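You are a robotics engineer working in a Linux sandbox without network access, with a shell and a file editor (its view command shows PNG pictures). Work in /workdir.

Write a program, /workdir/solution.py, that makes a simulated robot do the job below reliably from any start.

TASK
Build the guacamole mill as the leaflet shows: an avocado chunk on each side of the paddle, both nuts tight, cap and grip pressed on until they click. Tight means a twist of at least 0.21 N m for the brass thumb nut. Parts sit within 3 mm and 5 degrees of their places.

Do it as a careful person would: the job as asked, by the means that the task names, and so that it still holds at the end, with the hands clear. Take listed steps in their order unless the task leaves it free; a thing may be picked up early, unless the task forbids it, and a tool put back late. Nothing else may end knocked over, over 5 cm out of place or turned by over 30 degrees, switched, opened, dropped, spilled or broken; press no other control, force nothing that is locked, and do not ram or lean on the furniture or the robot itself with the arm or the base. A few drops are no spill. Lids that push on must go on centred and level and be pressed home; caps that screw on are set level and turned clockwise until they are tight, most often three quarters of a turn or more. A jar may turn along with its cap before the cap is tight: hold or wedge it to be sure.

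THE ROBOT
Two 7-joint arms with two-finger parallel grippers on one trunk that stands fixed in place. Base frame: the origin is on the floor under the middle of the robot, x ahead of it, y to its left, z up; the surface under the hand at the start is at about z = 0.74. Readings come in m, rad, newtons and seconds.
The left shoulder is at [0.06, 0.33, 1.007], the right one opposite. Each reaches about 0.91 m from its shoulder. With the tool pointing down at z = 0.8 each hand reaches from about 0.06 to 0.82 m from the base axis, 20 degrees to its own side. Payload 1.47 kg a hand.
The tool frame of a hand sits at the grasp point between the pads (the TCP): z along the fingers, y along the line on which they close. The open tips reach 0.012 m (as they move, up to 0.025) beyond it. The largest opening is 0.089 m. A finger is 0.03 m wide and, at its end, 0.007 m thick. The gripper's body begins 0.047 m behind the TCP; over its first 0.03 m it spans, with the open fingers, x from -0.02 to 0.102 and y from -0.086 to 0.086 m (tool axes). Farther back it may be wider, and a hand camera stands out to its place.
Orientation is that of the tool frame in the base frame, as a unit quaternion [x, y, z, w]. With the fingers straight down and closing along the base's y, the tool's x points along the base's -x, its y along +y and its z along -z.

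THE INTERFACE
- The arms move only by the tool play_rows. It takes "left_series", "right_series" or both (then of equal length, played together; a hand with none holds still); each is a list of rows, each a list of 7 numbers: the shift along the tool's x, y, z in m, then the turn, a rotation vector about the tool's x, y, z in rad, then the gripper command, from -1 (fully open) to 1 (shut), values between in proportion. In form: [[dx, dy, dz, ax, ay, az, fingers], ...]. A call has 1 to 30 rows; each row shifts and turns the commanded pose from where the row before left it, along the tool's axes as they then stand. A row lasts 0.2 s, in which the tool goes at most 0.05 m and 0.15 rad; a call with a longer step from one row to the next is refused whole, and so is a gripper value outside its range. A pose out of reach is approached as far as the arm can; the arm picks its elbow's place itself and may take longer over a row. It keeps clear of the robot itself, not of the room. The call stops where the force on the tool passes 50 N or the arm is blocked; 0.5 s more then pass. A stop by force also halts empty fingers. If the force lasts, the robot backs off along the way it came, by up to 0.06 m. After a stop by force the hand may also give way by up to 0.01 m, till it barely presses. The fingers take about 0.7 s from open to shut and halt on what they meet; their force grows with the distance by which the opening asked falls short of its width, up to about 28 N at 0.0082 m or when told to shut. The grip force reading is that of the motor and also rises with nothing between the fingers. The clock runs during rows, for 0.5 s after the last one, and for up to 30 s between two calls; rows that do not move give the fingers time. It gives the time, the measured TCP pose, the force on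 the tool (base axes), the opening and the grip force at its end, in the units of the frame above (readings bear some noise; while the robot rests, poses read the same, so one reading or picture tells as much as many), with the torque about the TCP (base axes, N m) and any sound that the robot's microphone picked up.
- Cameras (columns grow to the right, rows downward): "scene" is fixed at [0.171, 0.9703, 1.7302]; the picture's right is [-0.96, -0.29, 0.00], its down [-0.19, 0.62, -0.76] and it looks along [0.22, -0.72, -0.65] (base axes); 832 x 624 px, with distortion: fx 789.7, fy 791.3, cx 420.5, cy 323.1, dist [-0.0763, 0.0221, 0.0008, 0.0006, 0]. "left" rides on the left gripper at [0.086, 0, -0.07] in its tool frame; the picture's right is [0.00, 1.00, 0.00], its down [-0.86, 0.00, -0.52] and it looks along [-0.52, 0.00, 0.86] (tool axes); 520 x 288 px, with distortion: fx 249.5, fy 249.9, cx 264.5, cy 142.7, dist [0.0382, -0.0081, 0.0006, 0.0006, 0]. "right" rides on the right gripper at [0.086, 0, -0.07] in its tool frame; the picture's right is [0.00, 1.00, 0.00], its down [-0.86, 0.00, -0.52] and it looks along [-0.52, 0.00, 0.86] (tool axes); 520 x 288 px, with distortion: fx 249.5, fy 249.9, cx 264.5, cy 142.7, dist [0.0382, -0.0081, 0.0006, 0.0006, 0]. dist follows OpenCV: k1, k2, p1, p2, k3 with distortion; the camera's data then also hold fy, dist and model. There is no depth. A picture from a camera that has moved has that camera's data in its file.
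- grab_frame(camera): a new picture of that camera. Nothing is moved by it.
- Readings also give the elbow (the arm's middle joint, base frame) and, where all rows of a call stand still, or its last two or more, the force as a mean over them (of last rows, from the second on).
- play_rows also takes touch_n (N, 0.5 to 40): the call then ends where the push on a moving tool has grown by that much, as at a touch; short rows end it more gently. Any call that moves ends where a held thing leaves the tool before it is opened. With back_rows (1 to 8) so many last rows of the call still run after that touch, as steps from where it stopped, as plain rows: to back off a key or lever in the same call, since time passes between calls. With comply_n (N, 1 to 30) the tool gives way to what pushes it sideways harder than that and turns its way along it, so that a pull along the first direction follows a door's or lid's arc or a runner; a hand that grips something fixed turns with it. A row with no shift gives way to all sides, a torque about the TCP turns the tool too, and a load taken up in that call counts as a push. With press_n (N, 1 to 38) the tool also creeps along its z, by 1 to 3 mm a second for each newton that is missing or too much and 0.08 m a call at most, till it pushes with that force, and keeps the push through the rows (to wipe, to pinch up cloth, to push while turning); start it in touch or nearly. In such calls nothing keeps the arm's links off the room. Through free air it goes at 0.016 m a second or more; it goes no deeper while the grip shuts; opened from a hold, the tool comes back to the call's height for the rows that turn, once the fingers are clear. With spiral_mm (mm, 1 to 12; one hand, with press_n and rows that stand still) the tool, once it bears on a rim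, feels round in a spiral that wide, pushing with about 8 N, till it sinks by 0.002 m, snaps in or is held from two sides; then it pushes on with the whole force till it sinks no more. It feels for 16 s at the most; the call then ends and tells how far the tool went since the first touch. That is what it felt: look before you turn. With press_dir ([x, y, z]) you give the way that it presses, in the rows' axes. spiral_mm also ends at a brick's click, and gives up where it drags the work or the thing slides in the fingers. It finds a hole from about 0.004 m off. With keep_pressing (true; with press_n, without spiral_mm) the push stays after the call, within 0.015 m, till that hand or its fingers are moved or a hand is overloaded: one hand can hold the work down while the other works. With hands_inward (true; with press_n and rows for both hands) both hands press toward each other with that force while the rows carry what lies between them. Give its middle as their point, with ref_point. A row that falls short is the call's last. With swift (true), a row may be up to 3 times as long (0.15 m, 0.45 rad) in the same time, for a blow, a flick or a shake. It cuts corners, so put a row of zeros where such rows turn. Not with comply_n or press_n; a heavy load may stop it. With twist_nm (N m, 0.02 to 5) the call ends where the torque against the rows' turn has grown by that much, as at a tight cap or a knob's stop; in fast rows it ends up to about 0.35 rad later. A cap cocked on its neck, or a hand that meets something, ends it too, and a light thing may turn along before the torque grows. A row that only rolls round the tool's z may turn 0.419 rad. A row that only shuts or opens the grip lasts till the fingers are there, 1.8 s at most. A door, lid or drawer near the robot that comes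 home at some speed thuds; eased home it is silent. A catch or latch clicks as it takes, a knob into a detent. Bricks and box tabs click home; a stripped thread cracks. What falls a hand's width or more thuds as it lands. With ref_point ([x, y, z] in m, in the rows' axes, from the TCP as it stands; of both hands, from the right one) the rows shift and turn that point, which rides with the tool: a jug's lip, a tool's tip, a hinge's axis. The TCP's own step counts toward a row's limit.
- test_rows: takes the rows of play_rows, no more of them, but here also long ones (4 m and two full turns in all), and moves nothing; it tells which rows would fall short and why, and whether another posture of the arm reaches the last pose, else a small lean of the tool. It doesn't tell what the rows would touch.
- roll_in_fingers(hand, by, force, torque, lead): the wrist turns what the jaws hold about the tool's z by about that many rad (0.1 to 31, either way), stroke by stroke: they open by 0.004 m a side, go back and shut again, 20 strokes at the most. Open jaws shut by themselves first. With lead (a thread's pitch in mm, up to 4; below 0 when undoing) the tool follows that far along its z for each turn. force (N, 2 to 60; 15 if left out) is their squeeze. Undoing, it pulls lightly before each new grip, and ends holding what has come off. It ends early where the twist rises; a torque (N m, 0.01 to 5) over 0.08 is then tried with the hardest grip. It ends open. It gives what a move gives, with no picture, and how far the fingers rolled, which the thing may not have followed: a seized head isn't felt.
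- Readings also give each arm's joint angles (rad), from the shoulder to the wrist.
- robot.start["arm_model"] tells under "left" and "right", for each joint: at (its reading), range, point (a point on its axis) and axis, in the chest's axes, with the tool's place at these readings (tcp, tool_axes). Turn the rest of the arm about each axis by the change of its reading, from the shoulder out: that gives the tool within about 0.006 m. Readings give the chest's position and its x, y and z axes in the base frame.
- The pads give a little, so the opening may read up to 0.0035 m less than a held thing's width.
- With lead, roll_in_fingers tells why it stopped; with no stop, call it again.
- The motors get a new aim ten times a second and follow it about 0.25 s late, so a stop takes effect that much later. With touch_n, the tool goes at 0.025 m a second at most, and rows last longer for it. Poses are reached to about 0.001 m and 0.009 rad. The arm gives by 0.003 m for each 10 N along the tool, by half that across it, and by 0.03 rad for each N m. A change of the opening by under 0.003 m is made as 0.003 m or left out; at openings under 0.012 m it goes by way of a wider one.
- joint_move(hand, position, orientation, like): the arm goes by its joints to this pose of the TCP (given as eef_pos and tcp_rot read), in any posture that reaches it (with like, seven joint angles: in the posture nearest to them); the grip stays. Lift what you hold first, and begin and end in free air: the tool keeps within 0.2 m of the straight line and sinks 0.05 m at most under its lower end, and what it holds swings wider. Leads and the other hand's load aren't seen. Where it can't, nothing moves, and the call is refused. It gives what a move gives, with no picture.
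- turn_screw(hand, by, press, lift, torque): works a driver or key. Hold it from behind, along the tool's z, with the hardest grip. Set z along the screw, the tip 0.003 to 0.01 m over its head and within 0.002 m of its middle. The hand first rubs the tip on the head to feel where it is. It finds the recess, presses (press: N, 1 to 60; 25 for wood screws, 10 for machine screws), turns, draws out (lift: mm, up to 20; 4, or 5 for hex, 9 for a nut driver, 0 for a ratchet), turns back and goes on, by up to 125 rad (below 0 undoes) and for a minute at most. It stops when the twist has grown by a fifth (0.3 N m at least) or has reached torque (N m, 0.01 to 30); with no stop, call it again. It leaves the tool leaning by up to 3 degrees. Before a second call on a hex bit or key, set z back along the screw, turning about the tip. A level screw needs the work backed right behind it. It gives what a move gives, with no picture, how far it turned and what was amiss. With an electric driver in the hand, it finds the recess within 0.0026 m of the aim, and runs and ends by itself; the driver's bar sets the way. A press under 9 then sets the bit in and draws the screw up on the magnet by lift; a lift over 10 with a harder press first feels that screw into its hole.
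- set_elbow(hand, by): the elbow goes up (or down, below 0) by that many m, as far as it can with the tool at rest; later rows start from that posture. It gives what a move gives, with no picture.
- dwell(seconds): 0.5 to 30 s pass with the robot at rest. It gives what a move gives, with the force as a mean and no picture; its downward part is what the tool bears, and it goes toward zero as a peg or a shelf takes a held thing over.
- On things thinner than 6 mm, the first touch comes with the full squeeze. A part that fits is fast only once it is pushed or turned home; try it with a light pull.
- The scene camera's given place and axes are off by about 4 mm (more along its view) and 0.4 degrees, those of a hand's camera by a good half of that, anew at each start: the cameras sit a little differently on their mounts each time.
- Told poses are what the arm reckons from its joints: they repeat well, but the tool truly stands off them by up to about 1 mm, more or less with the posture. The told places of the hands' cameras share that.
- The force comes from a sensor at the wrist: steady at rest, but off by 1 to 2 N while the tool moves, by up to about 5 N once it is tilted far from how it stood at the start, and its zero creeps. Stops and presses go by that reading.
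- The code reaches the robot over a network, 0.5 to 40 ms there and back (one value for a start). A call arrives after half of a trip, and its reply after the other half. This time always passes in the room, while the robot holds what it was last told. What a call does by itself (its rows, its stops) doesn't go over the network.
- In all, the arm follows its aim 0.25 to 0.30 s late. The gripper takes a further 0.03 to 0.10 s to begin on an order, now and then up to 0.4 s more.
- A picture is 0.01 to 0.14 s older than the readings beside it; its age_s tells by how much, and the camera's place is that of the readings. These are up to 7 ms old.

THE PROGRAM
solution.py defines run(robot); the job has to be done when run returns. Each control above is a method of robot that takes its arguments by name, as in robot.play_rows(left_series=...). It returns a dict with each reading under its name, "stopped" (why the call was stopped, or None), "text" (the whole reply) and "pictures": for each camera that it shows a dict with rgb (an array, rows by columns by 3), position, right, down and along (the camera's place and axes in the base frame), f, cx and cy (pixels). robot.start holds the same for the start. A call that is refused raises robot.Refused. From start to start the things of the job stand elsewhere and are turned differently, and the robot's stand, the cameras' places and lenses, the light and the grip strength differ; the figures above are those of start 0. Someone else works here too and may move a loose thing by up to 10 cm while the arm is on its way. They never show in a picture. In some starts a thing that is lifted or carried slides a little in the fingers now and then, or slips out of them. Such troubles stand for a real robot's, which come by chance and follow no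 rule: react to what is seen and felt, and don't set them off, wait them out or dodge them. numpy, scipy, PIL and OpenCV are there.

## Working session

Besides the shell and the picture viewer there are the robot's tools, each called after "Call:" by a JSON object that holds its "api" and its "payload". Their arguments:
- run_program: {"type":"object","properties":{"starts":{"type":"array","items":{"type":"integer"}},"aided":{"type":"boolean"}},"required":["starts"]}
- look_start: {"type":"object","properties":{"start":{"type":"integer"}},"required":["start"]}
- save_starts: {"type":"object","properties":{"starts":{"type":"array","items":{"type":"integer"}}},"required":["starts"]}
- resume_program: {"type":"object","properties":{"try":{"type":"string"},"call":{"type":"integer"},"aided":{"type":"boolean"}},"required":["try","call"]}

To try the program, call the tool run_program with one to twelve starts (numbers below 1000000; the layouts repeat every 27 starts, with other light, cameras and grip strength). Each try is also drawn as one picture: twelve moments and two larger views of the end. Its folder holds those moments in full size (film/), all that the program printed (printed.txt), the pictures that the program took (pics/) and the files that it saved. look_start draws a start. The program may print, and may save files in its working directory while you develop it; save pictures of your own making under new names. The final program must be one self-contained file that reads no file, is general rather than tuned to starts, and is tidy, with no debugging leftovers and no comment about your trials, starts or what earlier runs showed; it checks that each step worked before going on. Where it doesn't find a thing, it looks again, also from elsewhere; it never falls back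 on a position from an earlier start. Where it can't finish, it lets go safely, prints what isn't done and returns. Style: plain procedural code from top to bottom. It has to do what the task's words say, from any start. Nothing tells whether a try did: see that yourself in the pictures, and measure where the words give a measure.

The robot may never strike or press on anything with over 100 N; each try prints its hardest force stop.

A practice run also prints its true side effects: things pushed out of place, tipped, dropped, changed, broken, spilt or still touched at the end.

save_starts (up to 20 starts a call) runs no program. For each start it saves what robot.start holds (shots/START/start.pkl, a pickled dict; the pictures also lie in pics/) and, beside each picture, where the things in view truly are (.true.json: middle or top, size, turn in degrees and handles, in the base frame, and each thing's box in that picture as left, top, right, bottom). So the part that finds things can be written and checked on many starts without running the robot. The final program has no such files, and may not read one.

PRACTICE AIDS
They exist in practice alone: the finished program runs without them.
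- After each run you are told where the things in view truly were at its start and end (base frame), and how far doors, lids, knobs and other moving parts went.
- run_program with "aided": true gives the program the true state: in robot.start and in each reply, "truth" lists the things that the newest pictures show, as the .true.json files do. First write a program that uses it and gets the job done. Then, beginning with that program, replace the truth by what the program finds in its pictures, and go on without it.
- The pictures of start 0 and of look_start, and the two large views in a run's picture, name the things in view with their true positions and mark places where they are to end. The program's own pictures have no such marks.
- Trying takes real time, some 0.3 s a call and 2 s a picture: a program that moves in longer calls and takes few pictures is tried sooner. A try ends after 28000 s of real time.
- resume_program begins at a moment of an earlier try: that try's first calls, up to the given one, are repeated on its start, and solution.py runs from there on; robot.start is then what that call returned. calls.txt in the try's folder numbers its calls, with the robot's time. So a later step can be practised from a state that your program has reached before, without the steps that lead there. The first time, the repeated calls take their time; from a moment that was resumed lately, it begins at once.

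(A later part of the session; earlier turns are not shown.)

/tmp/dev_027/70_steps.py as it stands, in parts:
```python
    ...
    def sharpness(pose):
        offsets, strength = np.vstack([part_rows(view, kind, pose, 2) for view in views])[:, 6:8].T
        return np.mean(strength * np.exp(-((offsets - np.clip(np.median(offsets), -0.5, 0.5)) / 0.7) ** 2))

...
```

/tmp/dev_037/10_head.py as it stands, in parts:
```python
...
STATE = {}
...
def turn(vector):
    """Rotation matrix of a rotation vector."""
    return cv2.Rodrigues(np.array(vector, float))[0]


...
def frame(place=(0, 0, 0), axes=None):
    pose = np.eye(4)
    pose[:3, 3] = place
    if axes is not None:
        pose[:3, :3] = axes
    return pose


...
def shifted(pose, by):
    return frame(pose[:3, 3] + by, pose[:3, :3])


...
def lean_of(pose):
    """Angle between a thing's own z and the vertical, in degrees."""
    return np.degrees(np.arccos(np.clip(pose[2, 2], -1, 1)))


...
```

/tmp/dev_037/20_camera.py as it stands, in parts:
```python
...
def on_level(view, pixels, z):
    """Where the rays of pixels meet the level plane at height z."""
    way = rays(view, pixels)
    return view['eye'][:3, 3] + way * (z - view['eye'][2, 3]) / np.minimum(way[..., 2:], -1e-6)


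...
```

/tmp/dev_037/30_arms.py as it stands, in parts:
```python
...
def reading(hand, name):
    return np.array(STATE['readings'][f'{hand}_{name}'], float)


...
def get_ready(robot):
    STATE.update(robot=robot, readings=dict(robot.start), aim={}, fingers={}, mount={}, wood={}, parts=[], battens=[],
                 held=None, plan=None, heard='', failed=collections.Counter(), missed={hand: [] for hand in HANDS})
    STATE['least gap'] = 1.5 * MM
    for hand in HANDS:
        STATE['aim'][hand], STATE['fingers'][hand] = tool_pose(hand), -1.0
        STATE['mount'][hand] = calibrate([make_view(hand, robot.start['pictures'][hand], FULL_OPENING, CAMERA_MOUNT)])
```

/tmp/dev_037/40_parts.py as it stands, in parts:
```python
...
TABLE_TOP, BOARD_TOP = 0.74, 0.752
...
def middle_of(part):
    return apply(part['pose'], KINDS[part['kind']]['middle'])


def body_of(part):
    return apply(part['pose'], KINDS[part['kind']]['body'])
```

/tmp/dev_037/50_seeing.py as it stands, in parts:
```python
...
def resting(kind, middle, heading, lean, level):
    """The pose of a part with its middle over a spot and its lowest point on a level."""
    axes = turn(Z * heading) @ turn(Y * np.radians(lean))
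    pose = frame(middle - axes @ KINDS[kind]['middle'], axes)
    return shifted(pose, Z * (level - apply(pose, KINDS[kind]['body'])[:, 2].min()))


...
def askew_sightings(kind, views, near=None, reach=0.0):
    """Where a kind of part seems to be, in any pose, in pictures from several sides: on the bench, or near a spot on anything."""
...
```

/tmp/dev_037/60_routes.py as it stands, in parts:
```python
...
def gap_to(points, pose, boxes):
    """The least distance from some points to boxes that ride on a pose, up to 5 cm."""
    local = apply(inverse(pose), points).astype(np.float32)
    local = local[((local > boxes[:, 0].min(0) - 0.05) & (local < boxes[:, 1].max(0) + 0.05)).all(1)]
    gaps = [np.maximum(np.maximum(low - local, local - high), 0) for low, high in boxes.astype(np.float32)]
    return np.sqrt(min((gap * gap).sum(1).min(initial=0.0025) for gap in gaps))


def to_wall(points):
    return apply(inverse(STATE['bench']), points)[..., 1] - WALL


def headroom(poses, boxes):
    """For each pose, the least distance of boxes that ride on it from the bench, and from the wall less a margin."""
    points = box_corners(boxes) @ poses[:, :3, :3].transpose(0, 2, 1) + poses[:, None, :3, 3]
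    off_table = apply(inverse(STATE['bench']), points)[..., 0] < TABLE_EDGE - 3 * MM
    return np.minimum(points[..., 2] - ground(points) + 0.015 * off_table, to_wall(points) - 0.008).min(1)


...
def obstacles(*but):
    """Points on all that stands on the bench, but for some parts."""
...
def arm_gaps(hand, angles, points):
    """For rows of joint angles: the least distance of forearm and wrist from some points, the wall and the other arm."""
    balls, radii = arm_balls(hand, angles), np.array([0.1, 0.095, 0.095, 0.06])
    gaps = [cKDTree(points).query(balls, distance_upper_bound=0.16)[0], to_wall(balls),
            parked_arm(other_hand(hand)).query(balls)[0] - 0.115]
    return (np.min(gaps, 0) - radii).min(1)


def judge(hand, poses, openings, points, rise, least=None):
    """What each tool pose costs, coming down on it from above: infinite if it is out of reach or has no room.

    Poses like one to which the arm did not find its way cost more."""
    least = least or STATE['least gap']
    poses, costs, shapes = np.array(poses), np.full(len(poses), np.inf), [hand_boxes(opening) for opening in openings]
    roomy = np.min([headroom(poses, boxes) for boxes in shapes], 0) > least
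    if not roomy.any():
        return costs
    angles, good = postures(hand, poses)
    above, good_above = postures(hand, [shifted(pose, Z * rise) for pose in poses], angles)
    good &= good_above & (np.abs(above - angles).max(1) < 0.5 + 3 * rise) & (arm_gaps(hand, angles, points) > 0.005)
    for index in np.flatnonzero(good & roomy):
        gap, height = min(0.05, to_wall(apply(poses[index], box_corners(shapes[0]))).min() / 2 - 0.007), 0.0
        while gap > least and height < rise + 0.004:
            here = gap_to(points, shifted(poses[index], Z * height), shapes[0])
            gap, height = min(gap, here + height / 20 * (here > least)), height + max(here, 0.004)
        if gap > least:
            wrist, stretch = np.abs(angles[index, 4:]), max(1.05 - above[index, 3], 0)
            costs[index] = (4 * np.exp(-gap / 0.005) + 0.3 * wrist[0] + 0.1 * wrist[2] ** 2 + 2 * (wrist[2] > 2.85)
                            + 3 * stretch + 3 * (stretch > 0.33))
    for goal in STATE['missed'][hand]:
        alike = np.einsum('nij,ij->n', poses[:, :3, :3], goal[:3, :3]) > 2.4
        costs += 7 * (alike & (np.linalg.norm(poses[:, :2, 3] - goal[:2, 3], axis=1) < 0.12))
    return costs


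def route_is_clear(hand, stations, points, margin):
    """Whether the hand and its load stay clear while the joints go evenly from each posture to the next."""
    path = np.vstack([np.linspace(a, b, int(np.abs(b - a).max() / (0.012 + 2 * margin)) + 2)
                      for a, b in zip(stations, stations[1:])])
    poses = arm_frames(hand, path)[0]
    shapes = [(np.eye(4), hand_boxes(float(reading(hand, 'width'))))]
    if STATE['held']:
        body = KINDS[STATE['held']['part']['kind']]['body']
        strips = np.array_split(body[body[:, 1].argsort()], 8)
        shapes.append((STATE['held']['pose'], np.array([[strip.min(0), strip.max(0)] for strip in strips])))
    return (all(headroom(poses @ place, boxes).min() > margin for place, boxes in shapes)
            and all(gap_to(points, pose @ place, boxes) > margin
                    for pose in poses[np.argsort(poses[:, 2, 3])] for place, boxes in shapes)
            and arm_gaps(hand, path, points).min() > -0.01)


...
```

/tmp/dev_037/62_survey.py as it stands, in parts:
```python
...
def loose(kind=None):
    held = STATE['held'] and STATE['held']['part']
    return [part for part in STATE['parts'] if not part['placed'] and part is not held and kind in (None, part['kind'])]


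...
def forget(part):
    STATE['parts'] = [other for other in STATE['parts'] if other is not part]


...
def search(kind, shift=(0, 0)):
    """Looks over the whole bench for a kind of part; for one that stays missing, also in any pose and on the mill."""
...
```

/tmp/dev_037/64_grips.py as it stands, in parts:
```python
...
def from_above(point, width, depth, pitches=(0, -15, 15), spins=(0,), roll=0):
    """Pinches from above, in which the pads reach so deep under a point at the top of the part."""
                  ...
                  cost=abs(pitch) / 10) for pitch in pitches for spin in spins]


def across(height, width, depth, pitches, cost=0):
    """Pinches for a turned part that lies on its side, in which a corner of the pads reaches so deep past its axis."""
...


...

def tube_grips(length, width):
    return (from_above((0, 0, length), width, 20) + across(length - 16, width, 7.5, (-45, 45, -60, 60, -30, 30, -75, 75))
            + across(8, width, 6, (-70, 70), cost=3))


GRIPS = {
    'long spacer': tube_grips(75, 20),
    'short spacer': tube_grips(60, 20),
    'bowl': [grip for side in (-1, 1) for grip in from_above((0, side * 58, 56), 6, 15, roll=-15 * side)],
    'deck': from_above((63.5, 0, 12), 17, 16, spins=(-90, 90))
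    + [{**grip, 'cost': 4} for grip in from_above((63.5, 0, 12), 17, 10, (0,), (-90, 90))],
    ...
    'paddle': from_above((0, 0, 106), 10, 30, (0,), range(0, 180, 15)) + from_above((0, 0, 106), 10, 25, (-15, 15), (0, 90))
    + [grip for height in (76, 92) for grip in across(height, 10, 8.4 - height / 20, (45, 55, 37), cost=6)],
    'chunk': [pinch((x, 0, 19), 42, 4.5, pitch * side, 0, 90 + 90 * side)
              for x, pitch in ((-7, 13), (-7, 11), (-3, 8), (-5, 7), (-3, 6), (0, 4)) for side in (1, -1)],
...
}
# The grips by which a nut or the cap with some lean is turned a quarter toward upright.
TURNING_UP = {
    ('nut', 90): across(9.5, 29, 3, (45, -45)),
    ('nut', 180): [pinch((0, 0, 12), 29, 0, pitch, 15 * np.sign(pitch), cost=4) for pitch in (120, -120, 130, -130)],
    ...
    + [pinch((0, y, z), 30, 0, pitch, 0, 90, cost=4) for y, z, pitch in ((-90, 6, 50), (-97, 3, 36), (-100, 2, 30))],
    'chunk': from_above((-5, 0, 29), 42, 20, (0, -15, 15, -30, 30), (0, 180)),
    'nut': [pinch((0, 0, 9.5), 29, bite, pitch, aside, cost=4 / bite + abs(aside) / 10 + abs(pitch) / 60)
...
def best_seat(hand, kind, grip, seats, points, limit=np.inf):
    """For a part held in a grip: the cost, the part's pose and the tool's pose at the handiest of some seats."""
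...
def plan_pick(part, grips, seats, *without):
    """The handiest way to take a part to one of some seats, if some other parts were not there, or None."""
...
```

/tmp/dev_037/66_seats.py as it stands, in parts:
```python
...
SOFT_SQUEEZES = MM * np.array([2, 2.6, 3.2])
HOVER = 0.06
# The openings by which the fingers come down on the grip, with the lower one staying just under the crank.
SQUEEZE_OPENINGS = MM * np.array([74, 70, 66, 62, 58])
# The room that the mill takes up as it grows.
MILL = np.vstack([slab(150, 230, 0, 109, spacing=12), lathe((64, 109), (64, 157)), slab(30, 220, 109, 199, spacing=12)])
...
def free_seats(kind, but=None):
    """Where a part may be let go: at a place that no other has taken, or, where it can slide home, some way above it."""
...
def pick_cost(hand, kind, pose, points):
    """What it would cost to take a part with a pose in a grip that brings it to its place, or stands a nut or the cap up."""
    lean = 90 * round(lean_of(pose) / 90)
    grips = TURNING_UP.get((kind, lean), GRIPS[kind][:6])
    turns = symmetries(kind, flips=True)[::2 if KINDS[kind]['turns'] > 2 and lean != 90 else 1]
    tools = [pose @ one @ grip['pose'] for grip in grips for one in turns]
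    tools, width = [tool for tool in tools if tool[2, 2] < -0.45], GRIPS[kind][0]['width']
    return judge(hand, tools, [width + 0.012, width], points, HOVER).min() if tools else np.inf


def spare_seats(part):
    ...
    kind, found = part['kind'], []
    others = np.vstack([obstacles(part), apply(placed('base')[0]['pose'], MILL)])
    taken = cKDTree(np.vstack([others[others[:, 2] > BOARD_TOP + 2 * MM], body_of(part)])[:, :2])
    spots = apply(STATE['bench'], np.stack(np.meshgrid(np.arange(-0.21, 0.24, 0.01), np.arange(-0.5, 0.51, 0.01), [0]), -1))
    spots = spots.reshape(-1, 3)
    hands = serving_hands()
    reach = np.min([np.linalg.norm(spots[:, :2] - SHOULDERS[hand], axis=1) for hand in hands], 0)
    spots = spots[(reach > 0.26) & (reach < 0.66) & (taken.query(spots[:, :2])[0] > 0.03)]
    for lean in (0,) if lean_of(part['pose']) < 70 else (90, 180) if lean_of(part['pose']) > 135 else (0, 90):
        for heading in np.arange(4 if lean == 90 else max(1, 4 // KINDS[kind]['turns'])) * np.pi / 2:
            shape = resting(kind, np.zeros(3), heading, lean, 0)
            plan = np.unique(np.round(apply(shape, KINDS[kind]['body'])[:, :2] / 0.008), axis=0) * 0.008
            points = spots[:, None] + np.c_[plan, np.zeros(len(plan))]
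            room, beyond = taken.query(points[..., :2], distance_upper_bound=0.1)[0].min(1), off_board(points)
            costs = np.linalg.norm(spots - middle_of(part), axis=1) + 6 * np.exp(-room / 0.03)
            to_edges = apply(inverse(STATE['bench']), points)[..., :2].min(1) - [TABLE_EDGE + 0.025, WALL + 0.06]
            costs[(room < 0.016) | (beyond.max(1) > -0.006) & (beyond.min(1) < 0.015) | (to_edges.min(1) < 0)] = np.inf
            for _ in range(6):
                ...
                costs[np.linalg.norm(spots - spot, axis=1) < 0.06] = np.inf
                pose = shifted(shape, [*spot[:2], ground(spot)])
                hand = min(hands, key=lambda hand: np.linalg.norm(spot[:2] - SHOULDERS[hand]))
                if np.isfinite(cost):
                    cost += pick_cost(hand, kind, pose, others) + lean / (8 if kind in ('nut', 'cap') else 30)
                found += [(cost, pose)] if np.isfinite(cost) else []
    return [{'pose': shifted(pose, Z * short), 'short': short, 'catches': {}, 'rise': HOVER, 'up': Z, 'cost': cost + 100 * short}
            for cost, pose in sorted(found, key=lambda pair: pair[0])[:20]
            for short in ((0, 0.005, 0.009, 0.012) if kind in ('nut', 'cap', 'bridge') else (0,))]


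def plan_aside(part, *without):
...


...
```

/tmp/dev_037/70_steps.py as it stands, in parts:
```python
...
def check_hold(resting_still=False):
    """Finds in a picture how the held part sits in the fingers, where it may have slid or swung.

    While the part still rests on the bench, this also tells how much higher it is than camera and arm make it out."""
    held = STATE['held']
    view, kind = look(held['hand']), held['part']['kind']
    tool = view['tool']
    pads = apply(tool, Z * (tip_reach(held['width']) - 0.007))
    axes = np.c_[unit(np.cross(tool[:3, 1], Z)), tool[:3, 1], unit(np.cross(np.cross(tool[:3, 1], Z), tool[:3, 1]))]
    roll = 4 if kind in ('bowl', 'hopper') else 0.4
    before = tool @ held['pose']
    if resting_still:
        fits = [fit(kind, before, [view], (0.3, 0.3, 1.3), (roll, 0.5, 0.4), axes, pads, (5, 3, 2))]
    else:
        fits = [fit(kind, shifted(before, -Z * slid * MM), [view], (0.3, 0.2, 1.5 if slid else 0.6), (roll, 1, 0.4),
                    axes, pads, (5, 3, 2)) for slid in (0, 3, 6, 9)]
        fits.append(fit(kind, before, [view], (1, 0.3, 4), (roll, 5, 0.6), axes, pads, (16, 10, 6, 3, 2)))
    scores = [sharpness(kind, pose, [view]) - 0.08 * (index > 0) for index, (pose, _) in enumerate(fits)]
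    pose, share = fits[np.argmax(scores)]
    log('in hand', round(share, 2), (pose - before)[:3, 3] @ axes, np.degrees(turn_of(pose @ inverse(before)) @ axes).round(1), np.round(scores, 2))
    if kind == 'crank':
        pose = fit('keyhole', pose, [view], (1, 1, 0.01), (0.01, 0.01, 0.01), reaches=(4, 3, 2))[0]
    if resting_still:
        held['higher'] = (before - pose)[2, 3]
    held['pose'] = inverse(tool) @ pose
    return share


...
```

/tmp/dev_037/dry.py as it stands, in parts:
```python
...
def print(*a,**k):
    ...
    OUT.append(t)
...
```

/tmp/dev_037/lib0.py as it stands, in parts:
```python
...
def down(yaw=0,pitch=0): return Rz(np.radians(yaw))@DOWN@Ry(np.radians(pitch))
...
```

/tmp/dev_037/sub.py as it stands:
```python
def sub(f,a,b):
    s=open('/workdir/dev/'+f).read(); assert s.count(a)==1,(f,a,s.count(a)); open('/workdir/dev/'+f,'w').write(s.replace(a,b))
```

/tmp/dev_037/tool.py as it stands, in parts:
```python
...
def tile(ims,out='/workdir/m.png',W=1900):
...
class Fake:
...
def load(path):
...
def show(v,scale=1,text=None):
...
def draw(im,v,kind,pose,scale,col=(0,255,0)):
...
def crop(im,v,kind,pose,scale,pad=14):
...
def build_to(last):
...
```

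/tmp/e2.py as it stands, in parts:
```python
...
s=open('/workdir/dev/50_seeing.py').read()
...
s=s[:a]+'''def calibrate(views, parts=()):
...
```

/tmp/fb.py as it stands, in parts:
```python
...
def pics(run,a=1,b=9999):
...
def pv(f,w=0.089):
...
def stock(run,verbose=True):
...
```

View /workdir/m.png

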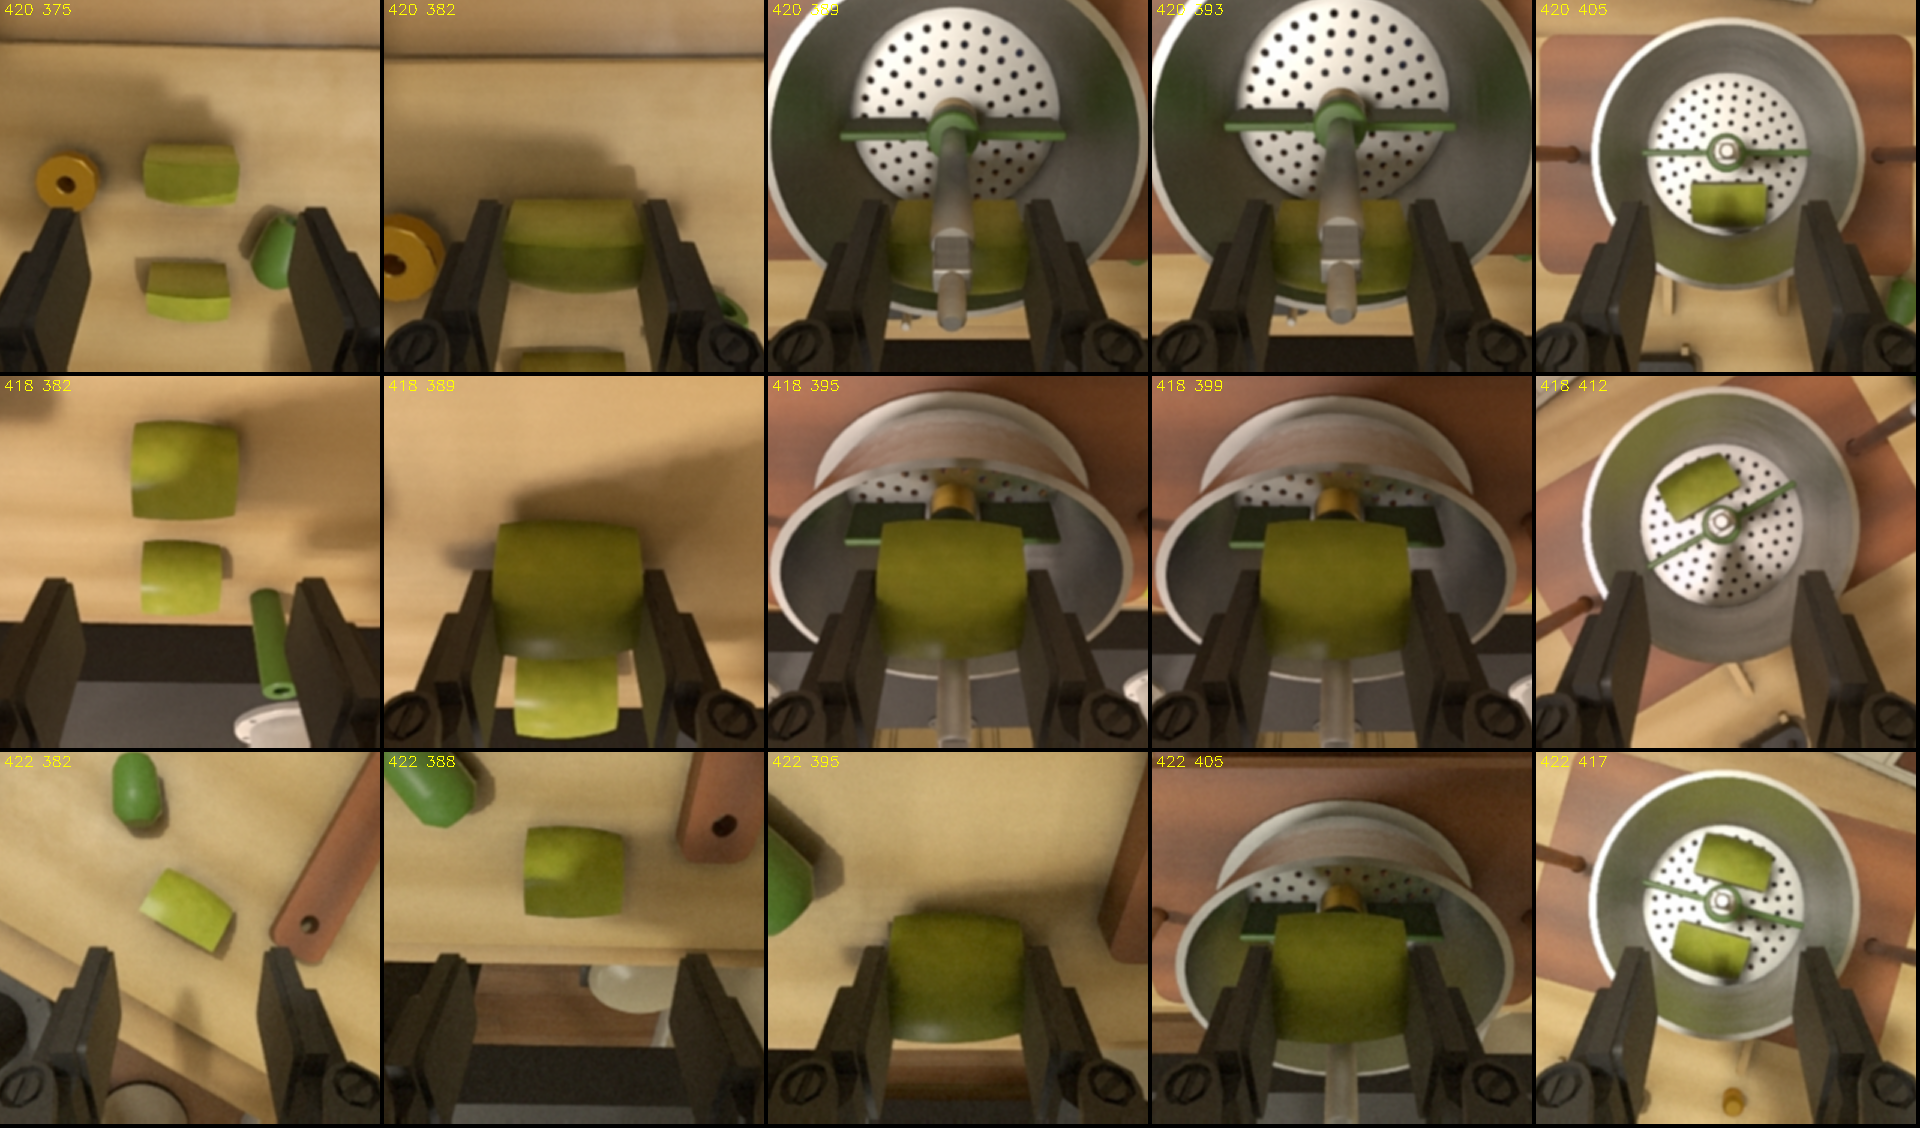

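```bash
cd /workdir; python3 - <<'E'
import glob,re
rows=[]
for f in sorted(glob.glob('runs/0[23]*_start*/log.txt')):
    if f[5:8]<'029': continue
    on=False; cur=None
    for l in open(f):
        if '=====' in l: on='chunk' in l
        if not on: continue
        m=re.search(r'in hand (\S+) \[(.*?)\] \[(.*?)\] \[(.*?)\]',l)
        if m:
            sc=[float(x) for x in m[4].split()]
            if len(sc)==5 and max(sc[1:])>=sc[0]:
                cur=[f[5:17],m[1],[round(1000*float(x),1) for x in m[2].split()],m[3].split()[1],sc,None]; rows.append(cur)
        m=re.search(r'off chunk (\S+)',l)
        if m:
            for r in rows:
                if r[0]==f[5:17] and r[5] is None: r[5]=m[1]
for r in sorted(rows,key=lambda r:max(r[4][1:])-r[4][0]): print(*r,round(max(r[4][1:])-r[4][0],2))
E
grep -n "def settle" -A16 dev/50_seeing.py; grep -n "def sharpness" -A14 dev/50_seeing.py; grep -n "def notice" -A32 dev/62_survey.py;  grep -n "def search_round" -A40 dev/62_survey.py; cat dev/leaflets.txt | head -c 1500
```

```text
031_start274 0.59 [0.2, 0.0, 0.0] -0.6 [0.4, 0.22, 0.04, -0.04, 0.4] 0.0018 0.0
031_start277 0.7 [-0.6, 0.1, -2.6] 0.3 [0.45, 0.37, 0.36, 0.36, 0.45] 0.0015 0.0
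031_start283 0.61 [1.6, -0.1, -0.6] -5.1 [0.36, 0.21, 0.06, 0.03, 0.36] 0.0025 0.0
032_start292 0.56 [0.1, -0.0, 0.3] -0.2 [0.44, 0.24, 0.05, -0.04, 0.44] 0.0025 0.0
032_start295 0.88 [-0.0, -0.1, -0.3] -0.2 [0.49, 0.41, 0.39, -0.02, 0.49] 0.0017 0.0
032_start302 0.68 [1.4, -0.1, -0.4] -5.3 [0.41, 0.31, 0.02, -0.04, 0.41] 0.0019 0.0
032_start302 0.62 [-0.0, 0.0, -0.0] -0.2 [0.39, 0.2, 0.07, -0.01, 0.39] 0.0017 0.0
032_start305 0.74 [0.1, -0.3, 4.3] -2. [0.4, 0.33, -0.03, -0.06, 0.41] 0.0016 0.01
031_start283 0.69 [1.9, -0.5, -0.6] -6.5 [0.41, 0.19, 0.07, -0.03, 0.42] 0.0019 0.01
033_start324 0.68 [1.4, -0.2, -3.4] -4.4 [0.41, 0.35, 0.35, 0.03, 0.42] 0.0025 0.01
033_start325 0.78 [2.3, -0.1, -0.6] -6. [0.43, 0.26, 0.1, -0.02, 0.44] 0.004 0.01
033_start325 0.73 [2.4, -0.3, -3.4] -7. [0.43, 0.35, 0.3, 0.05, 0.44] 0.0016 0.01
033_start329 0.66 [1.7, -0.4, -0.8] -5.9 [0.36, 0.22, 0.1, 0.02, 0.37] 0.0038 0.01
033_start336 0.91 [1.4, -0.0, 0.2] -4.4 [0.5, 0.44, 0.01, -0.04, 0.51] 0.0039 0.01
033_start346 0.68 [2.2, -0.3, -1.1] -6.9 [0.44, 0.35, 0.11, 0.09, 0.45] 0.0031 0.01
033_start346 0.48 [-0.4, 0.0, 7.2] 1.3 [0.22, -0.08, -0.08, -0.08, 0.23] 0.0018 0.01
033_start338 0.72 [1.6, -0.2, -3.9] -5. [0.39, 0.33, 0.34, 0.05, 0.41] 0.0018 0.02
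031_start280 0.77 [2.3, -0.2, -0.5] -6.9 [0.47, 0.4, 0.09, 0.09, 0.49] 0.0019 0.02
032_start290 0.65 [1.8, -0.3, -1.0] -6.2 [0.42, 0.34, 0.09, 0.06, 0.44] 0.0047 0.02
032_start294 0.81 [1.8, -0.1, -0.9] -5.3 [0.43, 0.36, 0.04, -0.02, 0.45] 0.0036 0.02
033_start335 0.69 [2.3, -0.3, -1.4] -7.4 [0.41, 0.33, 0.09, 0.08, 0.43] 0.0037 0.02
031_start285 0.58 [1.1, -0.2, -0.1] -5.2 [0.34, 0.29, 0.04, -0.02, 0.37] 0.0007 0.03
031_start280 0.79 [2.4, -0.2, -0.7] -6.8 [0.5, 0.39, 0.1, 0.07, 0.53] 0.0019 0.03
031_start285 0.53 [-2.8, -0.0, 1.5] 6. [0.25, 0.21, 0.18, 0.16, 0.28] 0.0007 0.03
033_start350 0.9 [1.7, 0.0, -0.6] -5.1 [0.47, 0.37, 0.03, 0.01, 0.5] 0.0025 0.03
032_start289 0.63 [1.6, -0.2, -0.1] -5.2 [0.37, 0.2, 0.05, -0.05, 0.41] 0.0042 0.04
033_start344 0.69 [2.7, -0.4, -0.0] -7.8 [0.46, 0.17, 0.09, -0.01, 0.5] 0.0029 0.04
031_start279 0.68 [1.8, -0.2, -4.0] -6.1 [0.32, 0.34, 0.33, 0.22, 0.38] 0.0016 0.06
032_start305 0.75 [0.5, -1.4, -0.1] -4.1 [0.28, 0.23, -0.07, -0.06, 0.34] 0.0016 0.06
030_start235 0.7 [1.5, 0.6, -4.5] -4.5 [0.37, 0.42, 0.43, 0.09, 0.44] None 0.07
032_start305 0.67 [-0.2, -1.7, 1.1] -2.9 [0.3, 0.2, -0.08, -0.08, 0.37] 0.0016 0.07
032_start305 0.48 [-0.5, -0.2, 6.0] -0.7 [0.04, -0.03, -0.08, -0.08, 0.12] None 0.08
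032_start305 0.72 [-4.1, -0.4, 2.3] 6. [0.33, 0.23, 0.23, -0.08, 0.42] None 0.09
032_start305 0.67 [-4.1, -0.7, 2.2] 6.3 [0.27, 0.18, -0.08, -0.08, 0.37] None 0.1
032_start305 0.73 [-4.4, -0.4, 2.9] 6.3 [0.29, 0.19, 0.2, -0.08, 0.39] None 0.1
032_start305 0.5 [1.8, -1.2, 3.8] -1.5 [0.08, -0.01, -0.05, -0.08, 0.2] None 0.12
031_start285 0.6 [-3.0, 0.0, 2.3] 6. [0.17, 0.19, 0.24, 0.21, 0.33] 0.0007 0.16
032_start305 0.59 [-7.2, -0.2, 5.2] 14.8 [0.11, -0.07, 0.05, 0.13, 0.29] None 0.18
032_start305 0.46 [-4.3, -0.0, 2.9] 9.3 [0.0, 0.11, 0.14, 0.18, 0.18] None 0.18
032_start312 0.52 [-0.0, -0.0, -8.2] 0.1 [0.07, 0.25, 0.09, 0.25, 0.11] 0.0008 0.18
032_start305 0.46 [-0.0, -0.2, 4.7] -3.9 [0.04, 0.01, -0.03, -0.08, 0.23] None 0.19
032_start305 0.61 [-7.8, -0.1, 6.0] 16.2 [0.13, -0.02, 0.06, 0.12, 0.33] None 0.2
031_start287 0.76 [0.8, 0.1, -4.5] -3. [0.19, 0.41, 0.4, 0.39, 0.42] 0.0029 0.23
032_start305 0.5 [-3.0, -0.1, 2.6] 6.1 [0.02, 0.2, 0.2, -0.08, 0.26] None 0.24
031_start278 0.73 [1.7, -0.0, -6.6] -4.5 [0.1, 0.38, 0.39, 0.39, 0.4] 0.0038 0.3
030_start217 0.58 [0.4, -0.0, -4.2] -0.5 [0.12, 0.02, 0.49, 0.48, 0.47] None 0.37
269:def settle(kind, pose, views, shift=8, reaches=(8, 4, 2)):
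270-    """Fits a part that rests on the bench; returns its pose and how well it shows."""
271-    axes = turn(Z * np.arctan2(pose[1, 2], pose[0, 2]))
272-    points = apply(pose, KINDS[kind]['body'])
273-    to_level = min([level - points[:, 2].min() for _, level in KINDS[kind]['rests']], key=abs)
274-    if is_tipped(pose) or abs(to_level) > 3.5 * MM:
275-        pose, share = fit(kind, pose, views, (shift, shift, 0.3), (3, 10, 15), axes, points[points[:, 2].argmin()], reaches)
276-    else:
277-        tip = (0.1, 0.5, 15) if lean_of(pose) > 45 else (0.1, 0.1, 10)
278-        pose, share = fit(kind, shifted(pose, Z * to_level), views, (shift, shift, 0.3), tip, axes, None, reaches)
279-    return pose, (share + cover(kind, pose, views)) / 2 - 0.04 * (is_tipped(pose) or lean_of(pose) > 100)
280-
281-
282-def sightings(kind, views):
283-    """Where a kind of part seems to be in some pictures, as new parts."""
284-    found = []
285-    for lying in {lean == 90 for lean, _ in KINDS[kind]['rests']}:
122:def sharpness(kind, pose, views):
123-    """How closely a part's outline follows the edges in some pictures, from 0 to 1."""
124-    rows = np.vstack([part_rows(view, kind, pose, 2) for view in views])
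125-    if len(rows) < 4:
126-        return 0.0
127-    offsets, strength, plain = rows[:, 6:].T
128-    near = np.exp(-((offsets - np.clip(np.median(offsets), -0.5, 0.5)) / 0.7) ** 2)
129-    return np.average(strength * near, weights=0.3 + 0.7 * plain)
130-
131-
132-def finger_match(views, mount):
133-    """How well the outline of the open fingers shows in some pictures, if the camera has a mount."""
134-    rows = np.vstack([finger_rows({**view, 'eye': view['tool'] @ mount}, 3) for view in views])
135-    return np.mean(np.sqrt(rows[:, 7]) * np.exp(-(rows[:, 6] / 1.5) ** 2))
136-
81:def notice(views, afresh=None):
82-    """Brings the loose parts up to date with new pictures; looks anew for those in doubt, and for one kind."""
83-    for view in views:
84-        view.pop('clear', None)
85-    for part in loose():
86-        points = body_of(part)[::5]
87-        seen = [view for view in views if sample(clear_pixels(view), project(view, points)[None]).mean() > 0.6
88-                and unit(view['eye'][:3, 3] - points[0])[2] > 0.5]
89-        if seen:
90-            pose, part['score'] = settle(part['kind'], part['pose'], seen, 3, (5, 3, 2))
91-            part['pose'] = pose if part['score'] > SURE else part['pose']
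92-    take_in([part for kind in KINDS if is_missing(kind) or kind == afresh for part in sightings(kind, views)])
93-
94-
95-def survey(shift=(0, 0)):
96-    """Takes pictures of the whole bench from above."""
97-    views = []
98-    for hand, x, y, heading in LOOKOUTS:
99-        goal = overhead(apply(STATE['bench'], [x + shift[0], y + shift[1], 0.39]), heading)
100-        if postures(hand, [goal])[1][0]:
101-            travel(hand, goal)
102-            set_opening(hand, FULL_OPENING)
103-            views.append(look(hand))
104-    return views
105-
106-
107-def search_round(kind, spot):
108-    """Looks for a kind of part round a spot, from above and from two sides, however it lies and on whatever."""
109-    views = [view_of(spot, 0.27)] + [view_of(spot, 0.27, AHEAD + side, vantages=SLANTING) for side in (-1.6, 1.6)]
110-    notice(views, afresh=kind)
111-    if is_missing(kind):
112-        take_in(askew_sightings(kind, views, spot, 0.2))
113-    log('search round', kind, [(round(p['score'], 2), middle_of(p), round(lean_of(p['pose'])), p.get('askew')) for p in loose(kind)])
107:def search_round(kind, spot):
108-    """Looks for a kind of part round a spot, from above and from two sides, however it lies and on whatever."""
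109-    views = [view_of(spot, 0.27)] + [view_of(spot, 0.27, AHEAD + side, vantages=SLANTING) for side in (-1.6, 1.6)]
110-    notice(views, afresh=kind)
111-    if is_missing(kind):
112-        take_in(askew_sightings(kind, views, spot, 0.2))
113-    log('search round', kind, [(round(p['score'], 2), middle_of(p), round(lean_of(p['pose'])), p.get('askew')) for p in loose(kind)])
114-
115-
116-def search(kind, shift=(0, 0)):
117-    """Looks over the whole bench for a kind of part; for one that stays missing, also in any pose and on the mill."""
118-    views = survey(shift)
119-    notice(views, afresh=kind)
120-    if is_missing(kind):
121-        take_in(askew_sightings(kind, views))
122-    if is_missing(kind):
123-        search_round(kind, apply((placed('deck') or placed('base'))[0]['pose'], Z * 0.02))
124-    log('search', kind, [(round(p['score'], 2), middle_of(p), round(lean_of(p['pose'])), p.get('askew')) for p in loose(kind)])
125-
126-
127-def take_stock():
128-    """Finds the base, the leaflet and the parts, and with their help the true mounts of the cameras."""
129-    views = find_base() + survey()
130-    find_leaflet(views)
131-    notice(views)
132-    marks = [part for part in STATE['parts']
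133-             if part['score'] > 0.6 and lean_of(part['pose']) < 2 and part['kind'] not in ('leaflet', 'crank')]
134-    for hand in HANDS:
135-        own = [view for view in views if view['hand'] == hand]
136-        STATE['mount'][hand] = calibrate(own, marks) if own else STATE['mount'][hand]
137-    for part in loose() + placed('base'):
138-        part['pose'] = settle(part['kind'], part['pose'], views, 2, (3, 2))[0]
139-        length, spots = BATTENS.get(part['kind'], (0, ()))
140-        on_board = shifted(part['pose'], Z * (BOARD_TOP - part['pose'][2, 3]))
141-        STATE['battens'] += [apply(on_board, slab(length, 12, 0, 9, y=y, spacing=3)) for y in spots]
{1: ('033_start325', 0.182, -0.012, -12.9), 4: ('031_start274', 0.184, -0.027, -4.8), 6: ('031_start276', 0.184, 0.018, 4.5), 7: ('033_start331', 0.183, 0.036, -8.3), 9: ('031_start279', 0.178, 0.067, 8.4), 10: ('031_start280', 0.151, 0.125, 1.9), 13: ('031_start283', 0.187, 0.038, 8.4), 16: ('033_start340', 0.187, 0.001, 2.6), 19: ('032_start289', 0.161, 0.034, 0.8), 21: ('032_start291', 0.165, 0.018, 2.3), 22: ('033_start346', 0.169, -0.008, 8.5), 24: ('032_start294', 0.177, -0.01, 5.8), 2: ('031_start272', 0.19, -0.006, 1.9), 8: ('032_start305', 0.195, -0.005, -6.9), 15: ('032_start312', 0.175, 0.129, -10.2), 17: ('032_start314', 0.17, -0.023, -8.9), 20: ('033_start344', 0.162, 0.136, -7.0), 23: ('032_start293', 0.204, 0.005, -10.1), 25: ('032_start295', 0.176, -0.004, 12.9), 3: ('032_start300', 0.158, 0.098, -0.4), 5: ('033_start329', 0.17, 0.073, -12.1), 0: ('033_start324', 0.169, 0.079, -0.3), 11: ('033_start335', 0.171, 0.068, -6.6), 12: ('033_start336', 0.142, 0.04, 4.0), 14: ('033_start338', 0.204, -0.011, 14.9), 18: ('033_start342', 0.171, 0.101, -0.4), 26: ('033_start350', 0.147, 0.068, -1.2)}
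```

```bash
cd /workdir; cp -r dev /tmp/dev_037b; python3 - <<'E'
exec(open('/workdir/dev/sub.py').read())
sub('60_routes.py',"""    gaps = [cKDTree(points).query(balls, distance_upper_bound=0.16)[0], to_wall(balls),
""","""    gaps = [cKDTree(points).query(balls, distance_upper_bound=0.16)[0], to_wall(balls) - [0.018, 0, 0, 0],
""")
sub('60_routes.py',"""    good &= good_above & (np.abs(above - angles).max(1) < 0.5 + 3 * rise) & (arm_gaps(hand, angles, points) > 0.005)
""","""    low_gaps, high_gaps = arm_gaps(hand, np.vstack([angles, above]), points).reshape(2, -1)
    good &= good_above & (np.abs(above - angles).max(1) < 0.5 + 3 * rise) & (low_gaps > 0.005) & (high_gaps > -0.008)
""")
sub('60_routes.py','''    """Whether the hand and its load stay clear while the joints go evenly from each posture to the next."""
''','''    """Whether the hand and its load stay clear while the joints go evenly from each posture to the next.

    An arm that is too near to something already may come no nearer."""
''')
sub('60_routes.py',"""    return (all(headroom(poses @ place, boxes).min() > margin for place, boxes in shapes)
            and all(gap_to(points, pose @ place, boxes) > margin
                    for pose in poses[np.argsort(poses[:, 2, 3])] for place, boxes in shapes)
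            and arm_gaps(hand, path, points).min() > -0.01)
""","""    if any(headroom(poses @ place, boxes).min() <= margin for place, boxes in shapes) or any(
            gap_to(points, pose @ place, boxes) <= margin for pose in poses[np.argsort(poses[:, 2, 3])] for place, boxes in shapes):
        return False
    gaps = arm_gaps(hand, np.vstack([reading(hand, 'joint angles'), path]), points)
    return gaps.min() > min(-0.01, gaps[0] - 0.002 if margin < 0.012 else 0)
""")
sub('70_steps.py',"""    scores = [sharpness(kind, pose, [view]) - 0.08 * (index > 0) for index, (pose, _) in enumerate(fits)]
""","""    doubts = [0, 0.08, 0.08, 0.08, 0.14 if kind == 'chunk' else 0.08]
    scores = [sharpness(kind, pose, [view]) - doubt for (pose, _), doubt in zip(fits, doubts)]
""")
sub('64_grips.py',"""def tube_grips(length, width):""",'''def by_the_shaft(heights, pitches, reach=1.0):
    """Pinches for the paddle as it lies on hub and tip, with its blades level or one of them down."""
    grips = [grip for height in heights for grip in across(height, 10, reach * (8.4 - height / 20), pitches, cost=6)]
    return [{**grip, 'pose': frame(axes=turn(Z * spin)) @ grip['pose'], 'cost': grip['cost'] + 3 * abs(spin)}
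            for grip in grips for spin in (0, -0.16, 0.16)]


def tube_grips(length, width):''')
sub('64_grips.py',"""    + [grip for height in (76, 92) for grip in across(height, 10, 8.4 - height / 20, (45, 55, 37), cost=6)],
""","""    + by_the_shaft((60, 80), (45, -45, 55, -55, 37, -37)) + by_the_shaft((60,), (45, -45), reach=0.65),
""")
sub('64_grips.py',"""# The grips by which a nut or the cap with some lean is turned a quarter toward upright.
TURNING_UP = {
""","""# The grips by which a part with some lean is turned a quarter toward upright.
TURNING_UP = {
    ('paddle', 90): across(60, 10, 5.4, (45, -45)),
""")
sub('64_grips.py',"""    'chunk': from_above((-5, 0, 29)""","""    'paddle': by_the_shaft((50, 66, 84), (-90, 90)) + by_the_shaft((50, 66, 84, 102), (-90, 90), reach=0.45),
    'chunk': from_above((-5, 0, 29)""")
sub('66_seats.py',"""    for lean in (0,) if lean_of(part['pose']) < 70 else (90, 180) if lean_of(part['pose']) > 135 else (0, 90):
        for heading in np.arange(4 if lean == 90 else""","""    leans = (0,) if lean_of(part['pose']) < 70 else (90, 180) if lean_of(part['pose']) > 135 else (0, 90)
    for lean in (PADDLE_LYING,) if kind == 'paddle' else leans:
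        for heading in np.arange(4 if lean % 180 else""")
sub('66_seats.py',"if kind in ('nut', 'cap', 'bridge') else (0,))]","if kind in ('nut', 'cap', 'bridge', 'paddle') else (0,))]")
sub('66_seats.py',"in a grip that brings it to its place, or stands a nut or the cap up.","in a grip that brings it to its place or turns it up.")
sub('66_seats.py',"""HOVER = 0.06
""","""HOVER = 0.06
# Outside its socket and the mill the paddle cannot stand: it lies on hub and tip, with this lean in degrees.
PADDLE_LYING = 94.6
""")
E
sed -n 55,80p dev/62_survey.py; cat > /tmp/pad.py <<'E'
exec(open('/tmp/fb.py').read())
import time
run=sys.argv[1]; stock(run,False); build_to('paddle')
P=pics(run)
print('base',STATE['bench'][:3,3]); 
for p in loose(): print(p['kind'],middle_of(p),round(lean_of(p['pose'])))
pickle.dump({k:v for k,v in STATE.items() if k!='robot'},open(f'/tmp/st_{run}.pkl','wb'))
E
(OMP_NUM_THREADS=1 python3 /tmp/pad.py 037_start419 > /tmp/o1 2>&1 &  OMP_NUM_THREADS=1 python3 /tmp/pad.py 037_start426 > /tmp/o2 2>&1; wait); cat /tmp/o1 /tmp/o2
```

```text
def loose(kind=None):
    held = STATE['held'] and STATE['held']['part']
    return [part for part in STATE['parts'] if not part['placed'] and part is not held and kind in (None, part['kind'])]


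def placed(kind):
    return [part for part in STATE['parts'] if part['placed'] and part['kind'] == kind]


def forget(part):
    STATE['parts'] = [other for other in STATE['parts'] if other is not part]


def is_missing(kind):
    return len(placed(kind)) + sum(part['score'] > SURE for part in loose(kind)) < KINDS[kind]['count']


def take_in(found):
    """Keeps the best set of the loose parts and some new sightings."""
    parts = loose()
    others = [part for part in STATE['parts'] if not any(part is one for one in parts)]
    STATE['parts'] = others + sort_out(parts + found, others)


base [ 0.5155 -0.0987  0.7519]
short spacer [ 0.4001 -0.5253  0.7819] 0
short spacer [ 0.5745 -0.5213  0.782 ] 0
grip [ 0.3289 -0.1646  0.7646] 90
bridge [ 0.3961 -0.1003  0.7681] 0
nut [ 0.3063 -0.4455  0.759 ] 0
chunk [ 0.3525 -0.3005  0.7664] 0
cap [ 0.3284 -0.097   0.761 ] 0
paddle [ 0.4307 -0.4456  0.7659] 0
crank [ 0.3311 -0.0311  0.7669] 0
chunk [ 0.4226 -0.3006  0.7664] 0
nut [ 0.4826 -0.5449  0.7546] 90
base [0.5133 0.001  0.752 ]
bridge [ 0.3942 -0.0003  0.7681] 0
cap [ 0.3271 -0.0257  0.7609] 0
chunk [ 0.3512 -0.2006  0.7665] 0
nut [ 0.4736 -0.395   0.7589] 0
crank [0.3296 0.0686 0.7669] 0
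chunk [ 0.4212 -0.2006  0.7665] 0
paddle [ 0.4293 -0.3456  0.7658] 0
nut [ 0.3597 -0.4012  0.7589] 0
grip [ 0.2783 -0.0228  0.7575] 0
short spacer [ 0.2798 -0.2675  0.7699] 0
short spacer [ 0.3927 -0.3494  0.7818] 0
```

```bash
cd /workdir; cat > /tmp/pad2.py <<'E'
exec(open('/tmp/fb.py').read())
import time
def ld(run):
    get_ready(Fake(int(run.split('start')[1]))); STATE.update(pickle.load(open(f'/tmp/st_{run}.pkl','rb')))
def P(run,n,w): return pv(f'/workdir/runs/{run}/pics/{n}_right.png',w)
E
cat > /tmp/pad3.py <<'E'
exec(open('/tmp/pad2.py').read())
run=sys.argv[1]; ld(run); forget(loose('paddle')[0]); 
if '426' in run:
    pairs=[(473,479,0.0),(562,567,0.018),(674,679,0.018)]
    v=P(run,541,0.009); print('tool',v['tool'][:3,3],v['tool'][:3,2]); v=P(run,473,0); print('bridge hole',on_level(v,np.array([462,52.]),0.754))
    b=loose('bridge')[0]; b['pose']=resting('bridge',np.array([0.71,-0.33,0]),0,0,TABLE_TOP); spot=np.array([0.554,-0.211,0.76])
else:
    pairs=[(553,558,0.089),(563,567,0.089)]
    b=loose('bridge')[0]; b['pose']=resting('bridge',np.array([0.71,-0.45,0]),0,0,TABLE_TOP); spot=np.array([0.606,-0.321,0.76])
ims=[]
for a,b,w in pairs[:2]:
    V=[P(run,a,w),P(run,b,w)]; t=time.time()
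    found=askew_sightings('paddle',V,spot,0.04); p=max(found,key=lambda p:p['score'])
    print(round(time.time()-t,1),'s score',p['score'],middle_of(p),'lean',lean_of(p['pose']),'roll',np.degrees(np.arcsin(p['pose'][2,1])),'low',body_of(p)[:,2].min(),'axis',p['pose'][:3,2])
    STATE['parts'].append(p)
    for v in V:
        im=show(v,2); draw(im,v,'paddle',p['pose'],2); ims.append(crop(im,v,'paddle',p['pose'],2))
    t=time.time(); plan=plan_pick(p,GRIPS['paddle'],free_seats('paddle')); print('direct',plan and (plan['cost'],plan['opening'],(plan['stand']@plan['grip']['pose'])[:3,2]),round(time.time()-t,1))
    t=time.time(); plan=plan_aside(p); print('aside',plan and (plan['cost'],plan['opening'],(plan['stand']@plan['grip']['pose'])[:3,2],len(plan['seats'])),round(time.time()-t,1))
    if plan:
        c,seat,tool=best_seat(plan['hand'],'paddle',plan['grip'],plan['seats'],obstacles(p)); print('  seat',c,seat['pose'][:3,3],seat['pose'][:3,2],seat['short'])
        p['pose']=shifted(seat['pose'],-Z*seat['short']); plan=plan_pick(p,GRIPS['paddle'],free_seats('paddle')); print('  then direct',plan and (plan['cost'],plan['opening'],(plan['stand']@plan['grip']['pose'])[:3,2],(plan['stand']@plan['grip']['pose'])[:3,0]))
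    forget(p)
if '426' in run: ims.append(show(P(run,541,0.009),1.5))
tile(ims,out='/tmp/t_%s.png'%run)
E
(OMP_NUM_THREADS=1 python3 /tmp/pad3.py 037_start419 > /tmp/o1 2>&1 &  OMP_NUM_THREADS=1 python3 /tmp/pad3.py 037_start426 > /tmp/o2 2>&1; wait); cat /tmp/o1 /tmp/o2; python3 -c "
exec(open('/workdir/dev/tool.py').read()); tile([cv2.imread('/tmp/t_037_start419.png'),cv2.imread('/tmp/t_037_start426.png')])"
```

```text
Traceback (most recent call last):
  File "/tmp/pad3.py", line 13, in <module>
    found=askew_sightings('paddle',V,spot,0.04); p=max(found,key=lambda p:p['score'])
                                                   ~~~^^^^^^^^^^^^^^^^^^^^^^^^^^^^^^^
ValueError: max() iterable argument is empty
tool [ 0.7026 -0.424   0.8772] [-0.0081 -0.8213 -0.5705]
bridge hole [ 0.691  -0.3065  0.754 ]
Traceback (most recent call last):
  File "/tmp/pad3.py", line 13, in <module>
    found=askew_sightings('paddle',V,spot,0.04); p=max(found,key=lambda p:p['score'])
                                                   ~~~^^^^^^^^^^^^^^^^^^^^^^^^^^^^^^^
ValueError: max() iterable argument is empty
[ WARN:0@0.343] global loadsave.cpp:275 findDecoder imread_('/tmp/t_037_start419.png'): can't open/read file: check file path/integrity
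[ WARN:0@0.343] global loadsave.cpp:275 findDecoder imread_('/tmp/t_037_start426.png'): can't open/read file: check file path/integrity
Traceback (most recent call last):
  File "<string>", line 2, in <module>
    exec(open('/workdir/dev/tool.py').read()); tile([cv2.imread('/tmp/t_037_start419.png'),cv2.imread('/tmp/t_037_start426.png')])
                                               ~~~~^^^^^^^^^^^^^^^^^^^^^^^^^^^^^^^^^^^^^^^^^^^^^^^^^^^^^^^^^^^^^^^^^^^^^^^^^^^^^^^
  File "<string>", line 26, in tile
AttributeError: 'NoneType' object has no attribute 'shape'
```

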